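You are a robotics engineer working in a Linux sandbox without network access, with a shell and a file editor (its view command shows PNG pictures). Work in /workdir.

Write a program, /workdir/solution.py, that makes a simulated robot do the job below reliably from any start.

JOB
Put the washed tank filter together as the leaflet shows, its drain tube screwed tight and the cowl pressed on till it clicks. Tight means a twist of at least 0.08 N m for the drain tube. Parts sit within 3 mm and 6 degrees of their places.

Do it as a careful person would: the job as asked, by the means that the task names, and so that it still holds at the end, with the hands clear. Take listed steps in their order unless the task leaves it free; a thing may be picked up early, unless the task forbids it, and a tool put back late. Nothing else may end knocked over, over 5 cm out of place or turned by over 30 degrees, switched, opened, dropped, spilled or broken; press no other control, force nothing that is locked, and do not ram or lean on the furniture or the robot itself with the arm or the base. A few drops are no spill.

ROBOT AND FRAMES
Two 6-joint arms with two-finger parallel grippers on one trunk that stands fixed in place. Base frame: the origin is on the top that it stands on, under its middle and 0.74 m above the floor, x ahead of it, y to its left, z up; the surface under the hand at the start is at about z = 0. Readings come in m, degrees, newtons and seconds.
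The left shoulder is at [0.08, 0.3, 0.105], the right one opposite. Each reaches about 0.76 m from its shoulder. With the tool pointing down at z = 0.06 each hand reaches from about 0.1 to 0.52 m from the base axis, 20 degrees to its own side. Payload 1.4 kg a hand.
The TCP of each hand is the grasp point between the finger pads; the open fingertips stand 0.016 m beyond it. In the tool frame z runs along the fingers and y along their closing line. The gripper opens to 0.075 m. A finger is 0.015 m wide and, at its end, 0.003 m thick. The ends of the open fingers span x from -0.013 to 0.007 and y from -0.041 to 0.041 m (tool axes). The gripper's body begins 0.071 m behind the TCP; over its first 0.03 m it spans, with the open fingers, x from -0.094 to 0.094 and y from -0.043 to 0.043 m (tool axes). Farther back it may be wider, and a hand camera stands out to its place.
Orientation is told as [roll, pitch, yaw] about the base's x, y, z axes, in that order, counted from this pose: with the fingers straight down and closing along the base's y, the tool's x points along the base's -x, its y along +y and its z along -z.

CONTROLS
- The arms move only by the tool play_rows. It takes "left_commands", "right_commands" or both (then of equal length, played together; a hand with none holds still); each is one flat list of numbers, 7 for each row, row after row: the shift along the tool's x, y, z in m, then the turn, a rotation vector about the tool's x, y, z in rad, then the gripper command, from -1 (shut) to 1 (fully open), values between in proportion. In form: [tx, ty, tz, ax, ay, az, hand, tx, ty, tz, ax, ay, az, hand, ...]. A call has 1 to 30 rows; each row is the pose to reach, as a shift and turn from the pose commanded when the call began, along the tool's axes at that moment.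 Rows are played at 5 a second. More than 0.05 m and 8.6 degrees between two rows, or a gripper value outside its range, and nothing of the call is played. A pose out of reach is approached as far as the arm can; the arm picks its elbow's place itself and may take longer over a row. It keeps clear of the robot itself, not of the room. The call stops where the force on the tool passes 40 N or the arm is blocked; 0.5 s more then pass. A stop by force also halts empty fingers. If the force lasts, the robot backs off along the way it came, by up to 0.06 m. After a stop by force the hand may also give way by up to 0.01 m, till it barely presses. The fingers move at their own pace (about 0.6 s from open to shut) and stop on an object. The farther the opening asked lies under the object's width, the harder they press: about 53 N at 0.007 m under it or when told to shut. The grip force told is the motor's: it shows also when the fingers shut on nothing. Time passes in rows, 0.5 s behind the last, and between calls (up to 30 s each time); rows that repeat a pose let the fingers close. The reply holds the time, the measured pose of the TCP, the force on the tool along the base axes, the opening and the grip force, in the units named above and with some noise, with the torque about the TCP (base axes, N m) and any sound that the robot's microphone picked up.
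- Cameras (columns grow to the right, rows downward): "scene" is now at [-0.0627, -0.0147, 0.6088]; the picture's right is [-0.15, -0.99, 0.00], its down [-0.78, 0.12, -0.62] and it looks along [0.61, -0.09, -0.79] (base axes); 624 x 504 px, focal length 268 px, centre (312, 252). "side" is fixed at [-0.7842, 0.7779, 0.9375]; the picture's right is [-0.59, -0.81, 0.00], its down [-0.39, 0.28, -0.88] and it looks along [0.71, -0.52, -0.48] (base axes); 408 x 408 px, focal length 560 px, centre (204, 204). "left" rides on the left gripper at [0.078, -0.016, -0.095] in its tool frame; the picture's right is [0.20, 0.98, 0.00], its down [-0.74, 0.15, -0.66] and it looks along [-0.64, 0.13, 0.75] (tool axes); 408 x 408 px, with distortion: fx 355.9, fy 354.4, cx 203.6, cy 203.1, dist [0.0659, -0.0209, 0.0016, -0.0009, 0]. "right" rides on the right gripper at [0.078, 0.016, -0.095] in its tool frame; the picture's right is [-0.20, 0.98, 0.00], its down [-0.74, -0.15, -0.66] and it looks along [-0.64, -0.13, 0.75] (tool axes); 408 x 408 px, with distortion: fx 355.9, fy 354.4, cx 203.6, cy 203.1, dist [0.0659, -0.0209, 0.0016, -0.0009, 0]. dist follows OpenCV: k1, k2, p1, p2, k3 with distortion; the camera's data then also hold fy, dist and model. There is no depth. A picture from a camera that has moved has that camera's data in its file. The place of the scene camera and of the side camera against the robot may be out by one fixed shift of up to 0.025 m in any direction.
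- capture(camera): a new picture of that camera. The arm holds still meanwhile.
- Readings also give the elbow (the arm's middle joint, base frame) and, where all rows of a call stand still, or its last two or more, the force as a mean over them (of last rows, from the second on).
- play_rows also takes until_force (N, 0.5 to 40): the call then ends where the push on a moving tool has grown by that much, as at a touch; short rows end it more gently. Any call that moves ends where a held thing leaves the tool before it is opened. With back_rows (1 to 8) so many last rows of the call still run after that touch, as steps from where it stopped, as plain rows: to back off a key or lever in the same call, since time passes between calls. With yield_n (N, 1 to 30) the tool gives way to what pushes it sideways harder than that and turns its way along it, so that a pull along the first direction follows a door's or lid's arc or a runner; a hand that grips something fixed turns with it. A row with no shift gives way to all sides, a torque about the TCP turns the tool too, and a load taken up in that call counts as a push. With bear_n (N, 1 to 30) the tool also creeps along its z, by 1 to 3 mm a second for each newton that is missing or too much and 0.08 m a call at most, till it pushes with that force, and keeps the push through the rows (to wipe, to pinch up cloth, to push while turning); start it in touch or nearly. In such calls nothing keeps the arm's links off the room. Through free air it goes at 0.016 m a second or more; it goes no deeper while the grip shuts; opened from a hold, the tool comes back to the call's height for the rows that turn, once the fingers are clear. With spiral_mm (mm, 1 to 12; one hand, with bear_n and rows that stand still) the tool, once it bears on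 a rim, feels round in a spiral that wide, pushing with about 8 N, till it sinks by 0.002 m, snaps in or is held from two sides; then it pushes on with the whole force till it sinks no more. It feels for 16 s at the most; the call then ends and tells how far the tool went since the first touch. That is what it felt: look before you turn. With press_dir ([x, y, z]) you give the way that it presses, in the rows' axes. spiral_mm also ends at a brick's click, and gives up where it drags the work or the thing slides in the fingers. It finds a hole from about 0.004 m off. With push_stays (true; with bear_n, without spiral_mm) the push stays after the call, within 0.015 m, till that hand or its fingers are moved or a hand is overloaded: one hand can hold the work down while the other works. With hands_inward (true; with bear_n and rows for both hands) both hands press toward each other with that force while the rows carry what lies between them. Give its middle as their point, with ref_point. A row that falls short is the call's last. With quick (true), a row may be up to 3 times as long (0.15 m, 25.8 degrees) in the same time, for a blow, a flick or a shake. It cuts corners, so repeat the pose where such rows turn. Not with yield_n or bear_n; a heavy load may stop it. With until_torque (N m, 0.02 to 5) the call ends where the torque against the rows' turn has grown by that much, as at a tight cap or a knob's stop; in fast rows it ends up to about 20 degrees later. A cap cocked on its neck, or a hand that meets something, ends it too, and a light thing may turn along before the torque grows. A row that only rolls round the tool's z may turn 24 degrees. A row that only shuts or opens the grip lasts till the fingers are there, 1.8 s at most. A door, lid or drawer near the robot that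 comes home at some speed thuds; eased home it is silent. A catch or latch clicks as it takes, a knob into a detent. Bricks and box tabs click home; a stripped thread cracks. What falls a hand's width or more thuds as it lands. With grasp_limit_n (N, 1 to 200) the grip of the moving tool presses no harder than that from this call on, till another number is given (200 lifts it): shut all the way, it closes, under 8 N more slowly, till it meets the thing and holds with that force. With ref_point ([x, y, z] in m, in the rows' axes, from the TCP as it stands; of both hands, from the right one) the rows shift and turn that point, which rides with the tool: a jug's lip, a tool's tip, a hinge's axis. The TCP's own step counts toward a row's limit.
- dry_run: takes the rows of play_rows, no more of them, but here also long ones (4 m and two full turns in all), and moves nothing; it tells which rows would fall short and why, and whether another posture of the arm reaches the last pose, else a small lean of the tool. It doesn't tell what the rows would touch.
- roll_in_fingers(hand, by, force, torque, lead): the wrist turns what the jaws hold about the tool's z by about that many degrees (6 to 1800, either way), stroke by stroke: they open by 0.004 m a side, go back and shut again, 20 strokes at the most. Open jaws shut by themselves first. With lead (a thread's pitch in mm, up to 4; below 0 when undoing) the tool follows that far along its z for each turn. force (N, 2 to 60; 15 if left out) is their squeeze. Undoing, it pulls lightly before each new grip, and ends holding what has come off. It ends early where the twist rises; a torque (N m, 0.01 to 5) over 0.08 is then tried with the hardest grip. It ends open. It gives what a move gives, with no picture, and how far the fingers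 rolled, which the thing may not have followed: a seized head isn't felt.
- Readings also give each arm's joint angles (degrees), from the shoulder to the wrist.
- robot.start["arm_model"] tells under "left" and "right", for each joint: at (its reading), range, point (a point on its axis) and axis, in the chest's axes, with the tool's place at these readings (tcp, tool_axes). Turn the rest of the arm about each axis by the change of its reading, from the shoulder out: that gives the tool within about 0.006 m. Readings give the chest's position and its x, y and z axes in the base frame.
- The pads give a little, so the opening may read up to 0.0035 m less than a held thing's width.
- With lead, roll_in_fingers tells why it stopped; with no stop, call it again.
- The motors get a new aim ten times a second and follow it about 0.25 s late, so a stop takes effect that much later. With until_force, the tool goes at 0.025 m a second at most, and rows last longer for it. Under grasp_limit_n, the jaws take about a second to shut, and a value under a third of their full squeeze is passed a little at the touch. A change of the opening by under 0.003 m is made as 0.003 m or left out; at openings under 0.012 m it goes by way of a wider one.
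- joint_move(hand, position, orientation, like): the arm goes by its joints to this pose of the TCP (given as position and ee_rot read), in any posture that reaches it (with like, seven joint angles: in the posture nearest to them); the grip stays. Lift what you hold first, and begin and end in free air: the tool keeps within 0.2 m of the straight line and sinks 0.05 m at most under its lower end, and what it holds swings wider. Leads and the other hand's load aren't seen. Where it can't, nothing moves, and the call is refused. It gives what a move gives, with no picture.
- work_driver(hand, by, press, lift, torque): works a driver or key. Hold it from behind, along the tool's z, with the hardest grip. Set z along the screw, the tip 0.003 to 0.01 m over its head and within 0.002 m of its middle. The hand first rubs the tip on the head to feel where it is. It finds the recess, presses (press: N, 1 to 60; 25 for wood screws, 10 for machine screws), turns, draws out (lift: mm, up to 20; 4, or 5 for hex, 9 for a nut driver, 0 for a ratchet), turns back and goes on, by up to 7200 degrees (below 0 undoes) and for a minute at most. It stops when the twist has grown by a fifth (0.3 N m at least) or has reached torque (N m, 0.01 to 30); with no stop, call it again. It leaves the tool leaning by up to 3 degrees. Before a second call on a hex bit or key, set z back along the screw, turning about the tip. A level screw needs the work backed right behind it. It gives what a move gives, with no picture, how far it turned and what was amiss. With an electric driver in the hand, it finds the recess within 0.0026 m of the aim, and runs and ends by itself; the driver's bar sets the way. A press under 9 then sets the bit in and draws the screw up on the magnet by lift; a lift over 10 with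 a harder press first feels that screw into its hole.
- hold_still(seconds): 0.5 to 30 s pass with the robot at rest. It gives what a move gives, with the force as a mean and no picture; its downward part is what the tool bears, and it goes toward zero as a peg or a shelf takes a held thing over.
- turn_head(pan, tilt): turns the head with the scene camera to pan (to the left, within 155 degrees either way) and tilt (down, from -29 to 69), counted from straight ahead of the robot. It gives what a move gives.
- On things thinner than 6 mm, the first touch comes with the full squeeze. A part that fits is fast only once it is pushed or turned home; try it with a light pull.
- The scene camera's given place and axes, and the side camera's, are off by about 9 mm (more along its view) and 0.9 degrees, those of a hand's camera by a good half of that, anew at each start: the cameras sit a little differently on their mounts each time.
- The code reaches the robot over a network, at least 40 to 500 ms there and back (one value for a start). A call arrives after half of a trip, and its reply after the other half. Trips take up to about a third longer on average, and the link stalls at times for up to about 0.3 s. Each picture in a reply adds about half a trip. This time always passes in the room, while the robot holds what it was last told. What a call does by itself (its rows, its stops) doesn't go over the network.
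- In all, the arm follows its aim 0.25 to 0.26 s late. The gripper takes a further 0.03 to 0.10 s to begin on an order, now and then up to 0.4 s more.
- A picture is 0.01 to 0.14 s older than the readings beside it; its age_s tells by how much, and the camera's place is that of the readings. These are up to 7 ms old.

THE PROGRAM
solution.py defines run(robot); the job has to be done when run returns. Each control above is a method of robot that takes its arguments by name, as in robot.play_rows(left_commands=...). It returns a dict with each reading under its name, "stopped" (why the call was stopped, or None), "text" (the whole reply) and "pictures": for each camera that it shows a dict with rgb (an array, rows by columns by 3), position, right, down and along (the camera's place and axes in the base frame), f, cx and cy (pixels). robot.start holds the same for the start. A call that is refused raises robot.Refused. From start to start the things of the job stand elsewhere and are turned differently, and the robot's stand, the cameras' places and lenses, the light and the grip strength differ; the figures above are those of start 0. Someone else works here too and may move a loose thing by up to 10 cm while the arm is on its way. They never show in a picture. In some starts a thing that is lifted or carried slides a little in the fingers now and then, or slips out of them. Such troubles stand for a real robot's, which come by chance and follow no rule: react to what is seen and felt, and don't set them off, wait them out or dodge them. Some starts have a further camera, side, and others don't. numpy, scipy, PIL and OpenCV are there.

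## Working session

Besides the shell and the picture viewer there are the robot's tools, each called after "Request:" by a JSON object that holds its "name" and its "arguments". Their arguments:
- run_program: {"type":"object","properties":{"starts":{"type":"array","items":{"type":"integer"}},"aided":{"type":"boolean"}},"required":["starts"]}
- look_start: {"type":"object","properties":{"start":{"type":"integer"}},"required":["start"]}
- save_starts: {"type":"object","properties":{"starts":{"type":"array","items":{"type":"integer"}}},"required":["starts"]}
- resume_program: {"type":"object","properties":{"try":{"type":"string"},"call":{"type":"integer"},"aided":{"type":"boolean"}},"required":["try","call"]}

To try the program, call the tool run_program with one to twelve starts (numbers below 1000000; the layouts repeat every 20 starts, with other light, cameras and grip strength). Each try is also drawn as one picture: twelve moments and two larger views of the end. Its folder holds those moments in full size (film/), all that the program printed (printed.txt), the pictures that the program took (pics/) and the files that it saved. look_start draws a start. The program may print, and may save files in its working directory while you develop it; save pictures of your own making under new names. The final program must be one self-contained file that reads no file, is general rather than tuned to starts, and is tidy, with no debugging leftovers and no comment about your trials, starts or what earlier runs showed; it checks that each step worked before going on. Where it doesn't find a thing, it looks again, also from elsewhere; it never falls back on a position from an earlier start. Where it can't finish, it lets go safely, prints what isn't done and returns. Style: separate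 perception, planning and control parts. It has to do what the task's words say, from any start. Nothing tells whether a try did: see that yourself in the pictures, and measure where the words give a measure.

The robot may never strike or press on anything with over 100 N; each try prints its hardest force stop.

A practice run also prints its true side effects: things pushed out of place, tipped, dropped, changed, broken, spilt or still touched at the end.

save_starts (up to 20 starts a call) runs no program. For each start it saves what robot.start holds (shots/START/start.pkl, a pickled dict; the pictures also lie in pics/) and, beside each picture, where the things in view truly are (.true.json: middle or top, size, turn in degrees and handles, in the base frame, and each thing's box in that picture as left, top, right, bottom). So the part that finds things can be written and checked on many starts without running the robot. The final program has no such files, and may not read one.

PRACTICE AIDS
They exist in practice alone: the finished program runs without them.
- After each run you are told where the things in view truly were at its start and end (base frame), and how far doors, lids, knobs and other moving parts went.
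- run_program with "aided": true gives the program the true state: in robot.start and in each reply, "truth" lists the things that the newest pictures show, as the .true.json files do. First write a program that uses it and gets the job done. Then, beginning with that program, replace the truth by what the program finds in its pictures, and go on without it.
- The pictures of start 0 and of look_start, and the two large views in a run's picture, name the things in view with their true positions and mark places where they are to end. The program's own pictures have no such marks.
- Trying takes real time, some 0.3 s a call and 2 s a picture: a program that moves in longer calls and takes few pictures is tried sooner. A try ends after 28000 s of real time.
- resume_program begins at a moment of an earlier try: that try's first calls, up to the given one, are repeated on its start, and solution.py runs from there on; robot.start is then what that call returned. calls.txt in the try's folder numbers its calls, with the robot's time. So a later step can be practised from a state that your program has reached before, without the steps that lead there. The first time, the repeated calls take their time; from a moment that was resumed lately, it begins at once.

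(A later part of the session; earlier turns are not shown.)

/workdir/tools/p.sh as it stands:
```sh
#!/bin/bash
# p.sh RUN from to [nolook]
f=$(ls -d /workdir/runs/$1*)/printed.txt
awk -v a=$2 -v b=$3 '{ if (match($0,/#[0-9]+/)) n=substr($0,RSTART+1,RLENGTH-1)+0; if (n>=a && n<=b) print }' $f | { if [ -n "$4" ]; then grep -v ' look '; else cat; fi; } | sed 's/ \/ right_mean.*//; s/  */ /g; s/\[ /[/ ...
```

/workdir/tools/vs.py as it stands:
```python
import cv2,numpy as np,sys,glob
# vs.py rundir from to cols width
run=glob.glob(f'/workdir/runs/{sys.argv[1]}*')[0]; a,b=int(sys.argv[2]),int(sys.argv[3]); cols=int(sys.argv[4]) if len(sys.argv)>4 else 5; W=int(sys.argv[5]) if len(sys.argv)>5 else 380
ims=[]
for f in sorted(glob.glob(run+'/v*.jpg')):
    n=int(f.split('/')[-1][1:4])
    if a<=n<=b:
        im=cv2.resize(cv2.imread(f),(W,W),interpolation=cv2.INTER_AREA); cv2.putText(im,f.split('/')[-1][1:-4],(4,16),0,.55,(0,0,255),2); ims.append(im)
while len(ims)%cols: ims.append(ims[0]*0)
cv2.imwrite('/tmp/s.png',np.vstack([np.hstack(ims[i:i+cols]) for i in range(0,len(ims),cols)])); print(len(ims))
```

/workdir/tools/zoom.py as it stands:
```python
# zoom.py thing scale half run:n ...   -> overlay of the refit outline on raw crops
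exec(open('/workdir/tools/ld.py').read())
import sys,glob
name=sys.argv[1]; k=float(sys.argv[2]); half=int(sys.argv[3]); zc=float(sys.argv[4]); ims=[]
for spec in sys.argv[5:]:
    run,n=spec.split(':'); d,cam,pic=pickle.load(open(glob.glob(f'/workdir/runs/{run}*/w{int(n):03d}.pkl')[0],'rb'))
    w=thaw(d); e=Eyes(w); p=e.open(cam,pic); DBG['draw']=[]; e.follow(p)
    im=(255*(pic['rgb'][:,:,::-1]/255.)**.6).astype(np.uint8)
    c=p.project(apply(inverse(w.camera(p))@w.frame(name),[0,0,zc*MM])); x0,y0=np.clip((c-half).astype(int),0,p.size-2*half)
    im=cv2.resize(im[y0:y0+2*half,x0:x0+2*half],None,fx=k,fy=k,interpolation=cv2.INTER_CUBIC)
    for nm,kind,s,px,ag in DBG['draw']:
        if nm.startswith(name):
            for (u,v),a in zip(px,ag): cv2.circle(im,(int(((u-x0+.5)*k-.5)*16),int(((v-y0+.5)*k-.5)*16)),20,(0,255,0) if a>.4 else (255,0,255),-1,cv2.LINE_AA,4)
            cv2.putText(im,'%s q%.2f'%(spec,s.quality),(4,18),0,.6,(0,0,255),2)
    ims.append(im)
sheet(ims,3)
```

```bash
cd /workdir && W=150 tools/p.sh 022 150 216 | grep -v "pressed\|mesh on" 
```

```text
 #150 look left corr [-0.13 -0.98 0.12]: basket q0.83 n225 s1 | board q0.73 n74 s4 | sump q0.54 n91 s2 | mesh q0.62 n81 s1 | tube q0.84 n37 s2
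 basket on sump [1. 0.89 51.2] axis [0.21 0.18] 
== #150 fit tube (274s)
 #151 look scene corr None: board q0.87 n115 s0 | basket q0.83 n52 s0 | sump q0.50 n138 s0 | tube q0.63 n80 s3 | cowl q0.87 n46 s0 | mesh q0.58 n45 s0
GRASP tube upright left cost 2.0 tilt 32 h 101 q [-44. 22. 82. 43. 1. 2.] home 0.2s
 #152 left open(1) at [313.95 149.29 162.5] F [0.1, -0.2, -1.4] Tz -0.03 gap 47.2 0.0
 #153 left travel(1) at [372.5 0.21 169.19] miss [-0.13 0.26 0.81 0.13 -0.11 0.01] F [-6.4, 5.5, -4.5] Tz 0.06 gap 47.2 0.2
 #154 look left corr [0.3 0.08 -0.16]: board q0.90 n56 s0 | tube q0.72 n147 s1
 #155 left move(1) at [386.78 -16.4 135.82] miss [-1.45 -0.39 1.92 0.14 0.06 -0.23] F [3.2, -4.4, 1.5] Tz 0.1 gap 47.2 0.1
 #156 look left corr [0.48 -0.03 0.05]: board q0.81 n83 s0 | tube q0.71 n178 s0
 #157 left move(1) at [393.14 -20.7 121.62] miss [-0.33 0.62 -0.5 0.11 0.12 0.33] F [-2.5, 2.9, -2.1] Tz -0.04 gap 47.2 0.1
 #157 left settle(0) at [393.14 -20.7 121.62] miss [-0.33 0.62 -0.5 0.11 0.12 0.33] F [-2.5, 2.9, -2.1] Tz -0.04 gap 47.2 0.1
 #158 look left corr [1.05 1.12 0.31]: board q0.82 n106 s9 | tube q0.67 n195 s4 | cowl q0.92 n14 s1
 #159 left grasp(1) at [394.8 -20.78 123.41] F [0.2, -1.0, 1.1] Tz 0.01 gap 29.3 31.4
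 #160 look left corr [0.23 0.24 -0.01]: board q0.82 n95 s3 | tube q0.66 n148 s1
 tube on sump [63.47 -164.13 6.29] axis [0.83 0.63] in hand [55.46 -1.71 102.8] axis [-0.54 0.01 -0.84]
 #161 left move(1) at [394.92 -19.69 155.65] miss [-0.12 0.85 -2.75 0.22 0.21 0.06] F [-0.2, 0.2, -0.9] Tz -0.02 gap 29.3 30.6
 #162 look left corr [-0.17 -0.28 0.28]: board q0.98 n43 s1 | tube q0.66 n150 s2
 tube on sump [63.19 -163.58 39.81] axis [0.06 1.46] in hand [54.43 -1.68 102.24] axis [-0.52 0.01 -0.86]
== #162 put tube (292s)
 #164 left travel(2) at [332.14 140.56 239.46] miss [0.29 0.01 -0.98 0.02 -0.08 0.04] F [4.5, -3.1, 5.0] Tz 0.1 gap 29.3 31.0
 #165 look scene corr None: board q0.89 n127 s0 | basket q0.81 n89 s0 | sump q0.48 n138 s0 | cowl q0.87 n46 s0 | mesh q0.52 n45 s0
 #166 look left corr [-0.47 -0.44 -0.16]: tube q0.64 n150 s1 | board q0.80 n55 s1
 tube on sump [1.43 0.63 123.11] axis [-0.15 0.04] in hand [54.26 -1.47 102.28] axis [-0.51 0.01 -0.86]
== #166 enter tube (301s)
 #167 left move(1) at [331.56 139.93 224.04] miss [-0.43 -0.47 0.57 0.03 -0.2 -0.11] F [2.9, -2.4, 3.9] Tz -0.02 gap 29.3 30.6
 #168 look left corr [-0. 0.77 0.2]: board q0.75 n72 s3 | tube q0.63 n150 s0 | basket q0.88 n19 s1
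 basket on sump [1.14 0.77 51.28] axis [0.31 0.3] 
 tube on sump [1.58 1.51 108.] axis [-0.27 -0.07] in hand [54.15 -1.4 102.36] axis [-0.51 0.01 -0.86]
 #170 left settle(2) at [331.91 140.34 220.75] miss [-0.04 -0.04 -0.28 -0.03 0.03 -0.] F [3.0, -2.9, 3.8] Tz -0.01 gap 29.3 30.5
 #171 look left corr [0.02 0.26 0.05]: board q0.81 n74 s1 | tube q0.62 n150 s0 | basket q0.84 n31 s0
 basket on sump [1.14 0.79 51.27] axis [0.33 0.29] 
 tube on sump [1.38 1.29 104.53] axis [0.01 -0.] in hand [54.1 -1.37 102.4] axis [-0.51 0.01 -0.86]
 #171 left settle(0) at [331.93 140.6 220.8] miss [-0.05 0.23 -0.24 0. 0.01 0.03] F [3.0, -2.9, 3.8] Tz -0.01 gap 29.3 30.5
 #172 left move(1) at [332.07 140.47 209.01] miss [0.09 0.09 -0.52 0.21 -0.16 -0.24] F [-1.0, 1.2, -2.2] Tz -0.07 gap 29.3 30.1
 #173 look left corr [-0.43 -0.32 -0.12]: basket q0.92 n54 s3 | board q0.78 n76 s0 | tube q0.61 n150 s0
 basket on sump [1.08 0.82 51.32] axis [0.36 0.26] 
 tube on sump [1.16 1.26 92.59] axis [0.01 -0.26] in hand [54.25 -1.29 102.35] axis [-0.52 0.01 -0.86]
== #173 enter tube (313s)
 #174 left move(1) at [332.03 140. 176.41] miss [0.49 -0.22 0.8 -0.13 -0.12 0.08] F [-2.6, 2.9, -3.4] Tz 0.04 gap 29.3 30.4
 #175 look left corr [0.61 1.03 -0.26]: basket q0.82 n181 s10 | board q0.75 n82 s2 | tube q0.48 n141 s0 | mesh q0.62 n14 s0
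 basket on sump [0.96 1.03 51.46] axis [0.32 0.07] 
 tube on sump [2.58 1.43 59.92] axis [-0.18 0.14] in hand [54.18 -1.25 102.37] axis [-0.51 0.01 -0.86]
 #176 left settle(1) at [331.54 140.55 173.06] miss [0.13 0.16 -0.16 0.08 0.15 -0.15] F [-5.8, 1.8, -5.5] Tz 0.05 gap 29.3 30.7
 #177 look left corr [-0.43 -0.93 -0.2]: basket q0.82 n192 s12 | board q0.71 n85 s3 | tube q0.51 n136 s0 | mesh q0.61 n27 s2
 basket on sump [0.94 1.03 51.43] axis [0.34 0.04] 
 tube on sump [0.26 0.39 56.57] axis [0.2 -0.06] in hand [54.17 -1.22 102.38] axis [-0.51 0.01 -0.86]
 #184 left settle(7) at [331.29 140.19 173.42] miss [-0.09 -0.18 0.22 0.1 0.06 -0.05] F [2.7, -2.3, 1.9] Tz 0.04 gap 28.9 30.5
 #185 left move(1) at [331.32 140.59 161.91] miss [-0.07 0.22 0.21 -0.22 0.03 0.03] F [1.2, 0.6, 1.1] Tz -0.05 gap 28.9 30.4
 #186 look left corr [0.36 0.62 -0.3]: basket q0.76 n217 s1 | board q0.76 n84 s1 | tube q0.47 n124 s0 | mesh q0.71 n52 s1 | sump q0.55 n14 s0
 basket on sump [1.05 1.05 51.4] axis [0.26 0.03] 
 tube on sump [1. 1.68 45.37] axis [0.12 0.18] in hand [54.37 -1.11 102.22] axis [-0.52 0.01 -0.86]
== #186 enter tube (334s)
 #187 left move(1) at [330.68 139.72 148.55] miss [0.26 0.36 -0.68 -0.05 0.16 0.23] F [-1.9, 1.4, -2.6] Tz 0.03 gap 28.9 30.5
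 #188 look left corr [-0.57 -0.08 -0.3]: basket q0.75 n219 s1 | board q0.76 n87 s4 | tube q0.36 n110 s0 | mesh q0.56 n69 s0 | sump q0.43 n23 s0
 basket on sump [1.12 1. 51.44] axis [0.2 0.05] 
 tube on sump [-0.82 0.3 32.02] axis [0.23 0.08] in hand [54.39 -1.11 102.2] axis [-0.52 0.01 -0.86]
 #190 left settle(2) at [330.64 139.45 146.99] miss [0.2 0.07 0.28 -0.04 -0.05 -0.13] F [-0.2, -0.6, 0.1] Tz 0.03 gap 28.9 30.5
 #191 look left corr [-0.29 -0.17 0.01]: basket q0.75 n222 s1 | board q0.78 n90 s3 | tube q0.34 n109 s0 | mesh q0.53 n71 s1 | sump q0.31 n24 s0
 basket on sump [1.13 0.97 51.45] axis [0.17 0.06] 
 tube on sump [-0.11 -0.07 30.79] axis [-0.02 0.08] in hand [54.39 -1.12 102.19] axis [-0.52 0.01 -0.86]
 #191 left settle(0) at [330.35 139.27 146.99] miss [-0.1 -0.09 0.29 -0.08 -0.02 -0.18] F [-0.2, -0.6, 0.1] Tz 0.03 gap 28.9 30.5
 #192 left move(1) at [327.42 141.38 137.35] miss [-3.03 2.01 0.64 0.29 0.69 0.77] F [1.7, -2.0, 1.5] Tz 0.05 gap 29.3 30.4
 #193 look left corr [0.48 0.18 0.11]: basket q0.67 n219 s10 | board q0.75 n88 s4 | tube q0.33 n98 s2 | mesh!(0.44) q0.60 n85 s0 | sump q0.46 n48 s2
 basket on sump [1.17 0.86 51.32] axis [0.16 0.1] 
 tube on sump [-3.71 3.21 21.15] axis [0.63 -0.35] in hand [54.38 -1.12 102.22] axis [-0.52 0.01 -0.86]
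 #194 left move(1) at [327.9 141.24 137.46] miss [-2.46 1.99 0.73 0.35 0.61 0.19] F [-0.4, 0.3, 1.6] Tz 0.07 gap 29.3 30.6
 #196 left press(2) at [327.61 141.15 137.57] miss [-2.74 1.9 0.84 0.35 0.61 0.19] F [4.3, -0.8, 3.5] Tz -0.1 gap 29.3 30.9
 #197 look left corr [0.54 0.47 -0.16]: basket q0.69 n219 s3 | board q0.76 n88 s3 | tube q0.31 n95 s4 | mesh q0.60 n87 s1 | sump q0.35 n47 s1
 basket on sump [1.16 0.85 51.33] axis [0.13 0.12] 
 tube on sump [-3.45 3.36 21.1] axis [0.61 -0.4] in hand [54.37 -1.12 102.23] axis [-0.52 0.01 -0.86]
 #199 left press(2) at [327.8 141.51 137.17] miss [-2.55 2.29 0.43 -0.02 0.3 0.63] F [-2.0, 1.1, -1.1] Tz 0.01 gap 28.9 30.3
 #200 look left corr [0.35 0.2 0.06]: basket q0.69 n219 s1 | board q0.81 n88 s1 | tube q0.33 n96 s2 | mesh q0.58 n86 s1 | sump q0.39 n46 s0
 basket on sump [1.15 0.85 51.34] axis [0.12 0.13] 
 tube on sump [-2.81 2.58 20.96] axis [0.31 0.06] in hand [54.37 -1.12 102.23] axis [-0.52 0.01 -0.86]
 #201 left open(1) at [328.17 141.63 137.23] F [-0.2, 0.4, 0.6] Tz 0.01 gap 46.0 0.0
 #202 left move(1) at [305.49 154.99 186.99] miss [1.61 -0.94 2.53 -0.56 -0.57 0.19] F [4.3, -4.1, 4.5] Tz 0.04 gap 46.0 0.1
 #203 look left corr [-0.01 -0.72 -0.36]: basket q0.75 n170 s4 | board q0.75 n84 s2 | tube q0.65 n118 s0 | mesh q0.66 n49 s1 | sump q0.33 n15 s0
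 basket on sump [1.19 0.86 51.31] axis [0.12 0.16] 
 tube on sump [-3.4 2.91 20.79] axis [1.39 -0.39] 
 #204 look scene corr None: board q0.89 n127 s0 | basket q0.85 n78 s0 | sump q0.51 n137 s0 | cowl q0.87 n46 s0 | mesh q0.61 n47 s0 | tube q0.46 n23 s1
GRASP tube upright left cost 2.1 tilt 32 h 101 q [-34. -9. 112. 47. -9. -16.] home 0.1s
 #205 left open(1) at [305.41 153.69 186.42] F [1.6, -0.2, 1.3] Tz 0.01 gap 46.0 0.1
 #206 left travel(1) at [300.33 146.16 184.55] miss [-0.34 -0.77 0.93 -0. -0.38 -0.09] F [-0.5, -0.2, 0.6] Tz -0.04 gap 46.0 0.0
 #207 look left corr [0.13 -0.28 0.24]: basket q0.77 n172 s0 | tube q0.61 n118 s1 | board q0.81 n50 s1 | mesh q0.63 n54 s1 | sump q0.51 n22 s0
 basket on sump [1.25 0.8 51.27] axis [0.11 0.16] 
 tube on sump [-2.69 2.12 20.38] axis [1.36 -0.35] 
 #208 left move(1) at [318.36 141.54 146.67] miss [-2.02 0.2 -1.6 0.15 0.17 -0.13] F [-1.6, 1.3, -1.6] Tz -0.04 gap 46.0 0.1
 #209 look left corr [0.55 0.49 0.35]: basket q0.73 n207 s2 | tube q0.56 n134 s2 | board q0.80 n36 s1 | mesh q0.59 n79 s1 | sump q0.53 n49 s1
 basket on sump [1.3 0.75 51.21] axis [0.1 0.18] 
 tube on sump [-2.53 1.75 20.14] axis [1.35 -0.23] 
 #210 left move(1) at [327.33 140.33 136.17] miss [-0.01 1.1 0.22 0.15 0.13 -0.03] F [-0.9, 0.7, -1.0] Tz 0.02 gap 46.0 0.1
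 #211 left settle(1) at [327. 138.63 135.69] miss [-0.34 -0.59 -0.27 -0.15 0.03 -0.03] F [-0.5, 1.9, -2.1] Tz -0.01 gap 46.0 0.1
 #212 look left corr [0.27 0.16 -0.26]: basket q0.72 n219 s1 | tube q0.31 n145 s2 | board q0.85 n31 s0 | mesh q0.56 n88 s0 | sump q0.54 n58 s2
 basket on sump [1.33 0.69 51.16] axis [0.1 0.19] 
 tube on sump [-2.49 1.69 20.08] axis [1.37 -0.22] 
 #213 left grasp(1) at [327.91 138.57 136.59] F [0.1, 0.6, 0.2] Tz -0.02 gap 28.9 31.5
 #214 look left corr [-0.01 0.16 -0.12]: basket q0.73 n219 s2 | tube q0.30 n95 s4 | board q0.83 n29 s0 | mesh q0.61 n86 s1 | sump q0.64 n52 s1
 basket on sump [1.34 0.65 51.15] axis [0.09 0.2] 
 tube on sump [-2.49 1.66 20.07] axis [1.37 -0.21] in hand [54.24 0.4 102.51] axis [-0.53 -0. -0.85]
 #215 left move(1) at [326.99 139.71 240.18] miss [-0.9 0.98 -0.38 0.02 0.14 0.07] F [-1.0, 1.6, -3.0] Tz -0.03 gap 28.9 31.2
 #216 look left corr [0. 0. 0.]: tube q0.59 n152 s1
 tube on sump [-2.99 1.99 124.66] axis [2.14 -0.25] in hand [53.04 -0.1 102.17] axis [-0.54 0. -0.84]
== #216 put tube (414s)
```

```bash
cd /workdir && python3 tools/vs.py 022 153 202 5 380
```

```text
20
```

View /tmp/s.png

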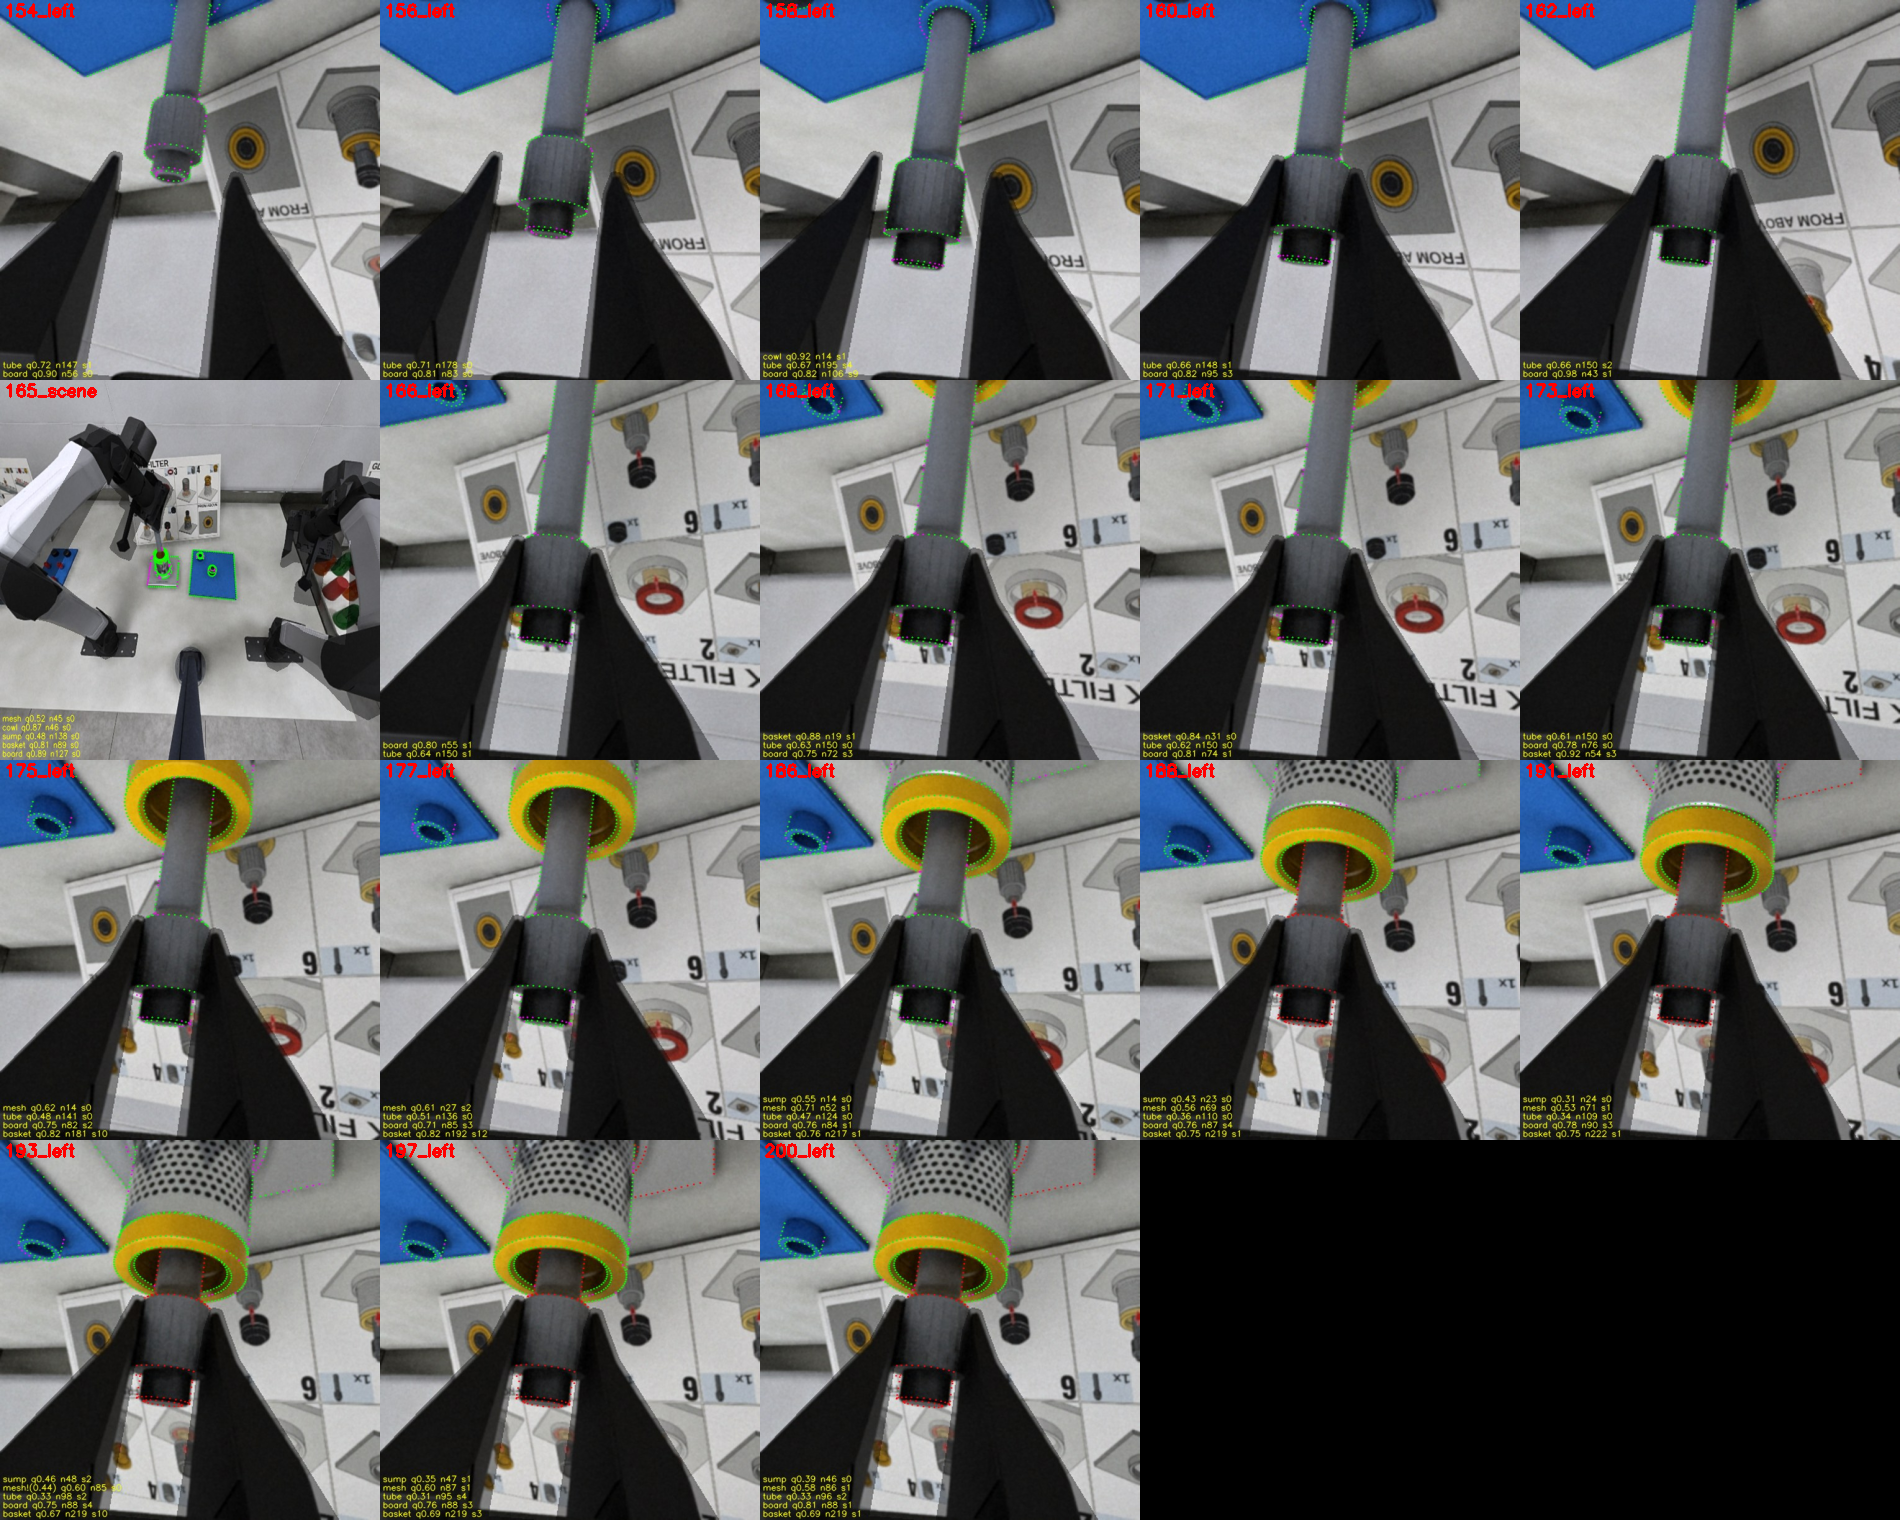

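```bash
cd /workdir && cat tools/fitprofile.py | head -60; python3 tools/zoom.py tube 4.2 75 118 022:154 022:156 022:158 022:162 022:168 022:203; awk '{t=$2; if (NR>1) {s[$4]+=t-p; c[$4]++}; p=t} END {for (k in s) print k, c[k], s[k]}' runs/022*/calls.txt
```

```text
exec(open('/workdir/tools/ld.py').read())
import sys,glob
def fit(name, corners, tint, faint, specs, free):
    data=[]
    for spec in specs:
        run,n=spec.split(':'); d,cam,pic=pickle.load(open(glob.glob(f'/workdir/runs/{run}*/w{int(n):03d}.pkl')[0],'rb'))
        w=thaw(d); e=Eyes(w); p=e.open(cam,pic); e.follow(p)
        m=e._matcher(p,name,p.free); data.append([p,m,inverse(w.camera(p))@w.frame(name)])
    corners=np.array(corners,float)
    for it in range(6):
        shape=Turned(corners,tint,faint); rows=[]; rhs=[]; N=len(free)+6*len(data); qs=[]
        for k,(p,m,f) in enumerate(data):
            m.thing=Part(shape,0); o=m.in_view(m.outline(f,m.others),f); px,nm=p.draw(o,f); off,wt=p.edges(o,px,nm,2.5); qs.append(m.quality(o,f))
            S=m.slopes(o,f,nm); rad=np.hypot(*o.points[:,:2].T); J=np.zeros((len(px),N)); J[:,len(free)+6*k:len(free)+6*k+6]=S
            for j,(idx,ax) in enumerate(free):
                d=np.c_[unit(o.points[:,:2]),0*rad] if ax==0 else np.tile(UP,(len(px),1))
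                on=np.zeros(len(px),bool)
                for i in idx: on|=(abs(rad-corners[i,0]*MM)<1e-6)&((abs(o.points[:,2]-corners[i,1]*MM)<1e-6)|((ax==0)&(len(idx)>1)))
                J[:,j]=on*((d@f[:3,:3].T)*S[:,:3]).sum(1)*MM
            wt=wt/(1+(off/.8)**2); rows.append(J*wt[:,None]); rhs.append(off*wt)
        A=np.vstack(rows); b=np.concatenate(rhs); P=np.diag(np.r_[np.full(len(free),.3),np.tile([1/(1*MM)]*3+[1/(.5*DEG)]*3,len(data))]**2)
        x=np.linalg.solve(A.T@A/.1+P,A.T@b/.1)
        for j,(idx,ax) in enumerate(free):
            for i in idx: corners[i,ax]+=x[j]
        for k in range(len(data)): data[k][2]=nudged(data[k][2],x[len(free)+6*k:len(free)+6*k+6])
        print(np.round(corners,1).tolist(),'q',np.mean(qs).round(3),'rms',np.sqrt((b**2).mean()).round(3))
    print(np.sqrt(np.diag(np.linalg.inv(A.T@A/.1+P)))[:len(free)], np.array(qs))
fit('tube',[(0,0),(9.9,0),(9.9,95),(15,99),(15,127),(10,127),(10,136.5),(8.7,138),(7,138),(0,138)],GREY,(2,5),
    '018:303 018:319 018:321 015:166 015:131 015:133 015:136 015:143 015:145 015:164 016:167 016:176 016:178 016:188 016:190 017:245 017:267'.split(),
    [((1,2),0),((3,4),0),((3,),1),((4,5),1),((5,6),0),((6,),1),((7,),0),((8,),0)])
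fit('cowl',[(0,0),(17,0),(17,20.2),(11,26),(0,26)],BLACK,(),'018:303 018:307 018:309 018:312 018:314 018:319 018:342 018:344'.split(),[((1,2),0),((2,),1),((3,),0),((3,4),1)])
capture 134 49.9
turn_head 1 1.4
play_rows 333 702.2
```

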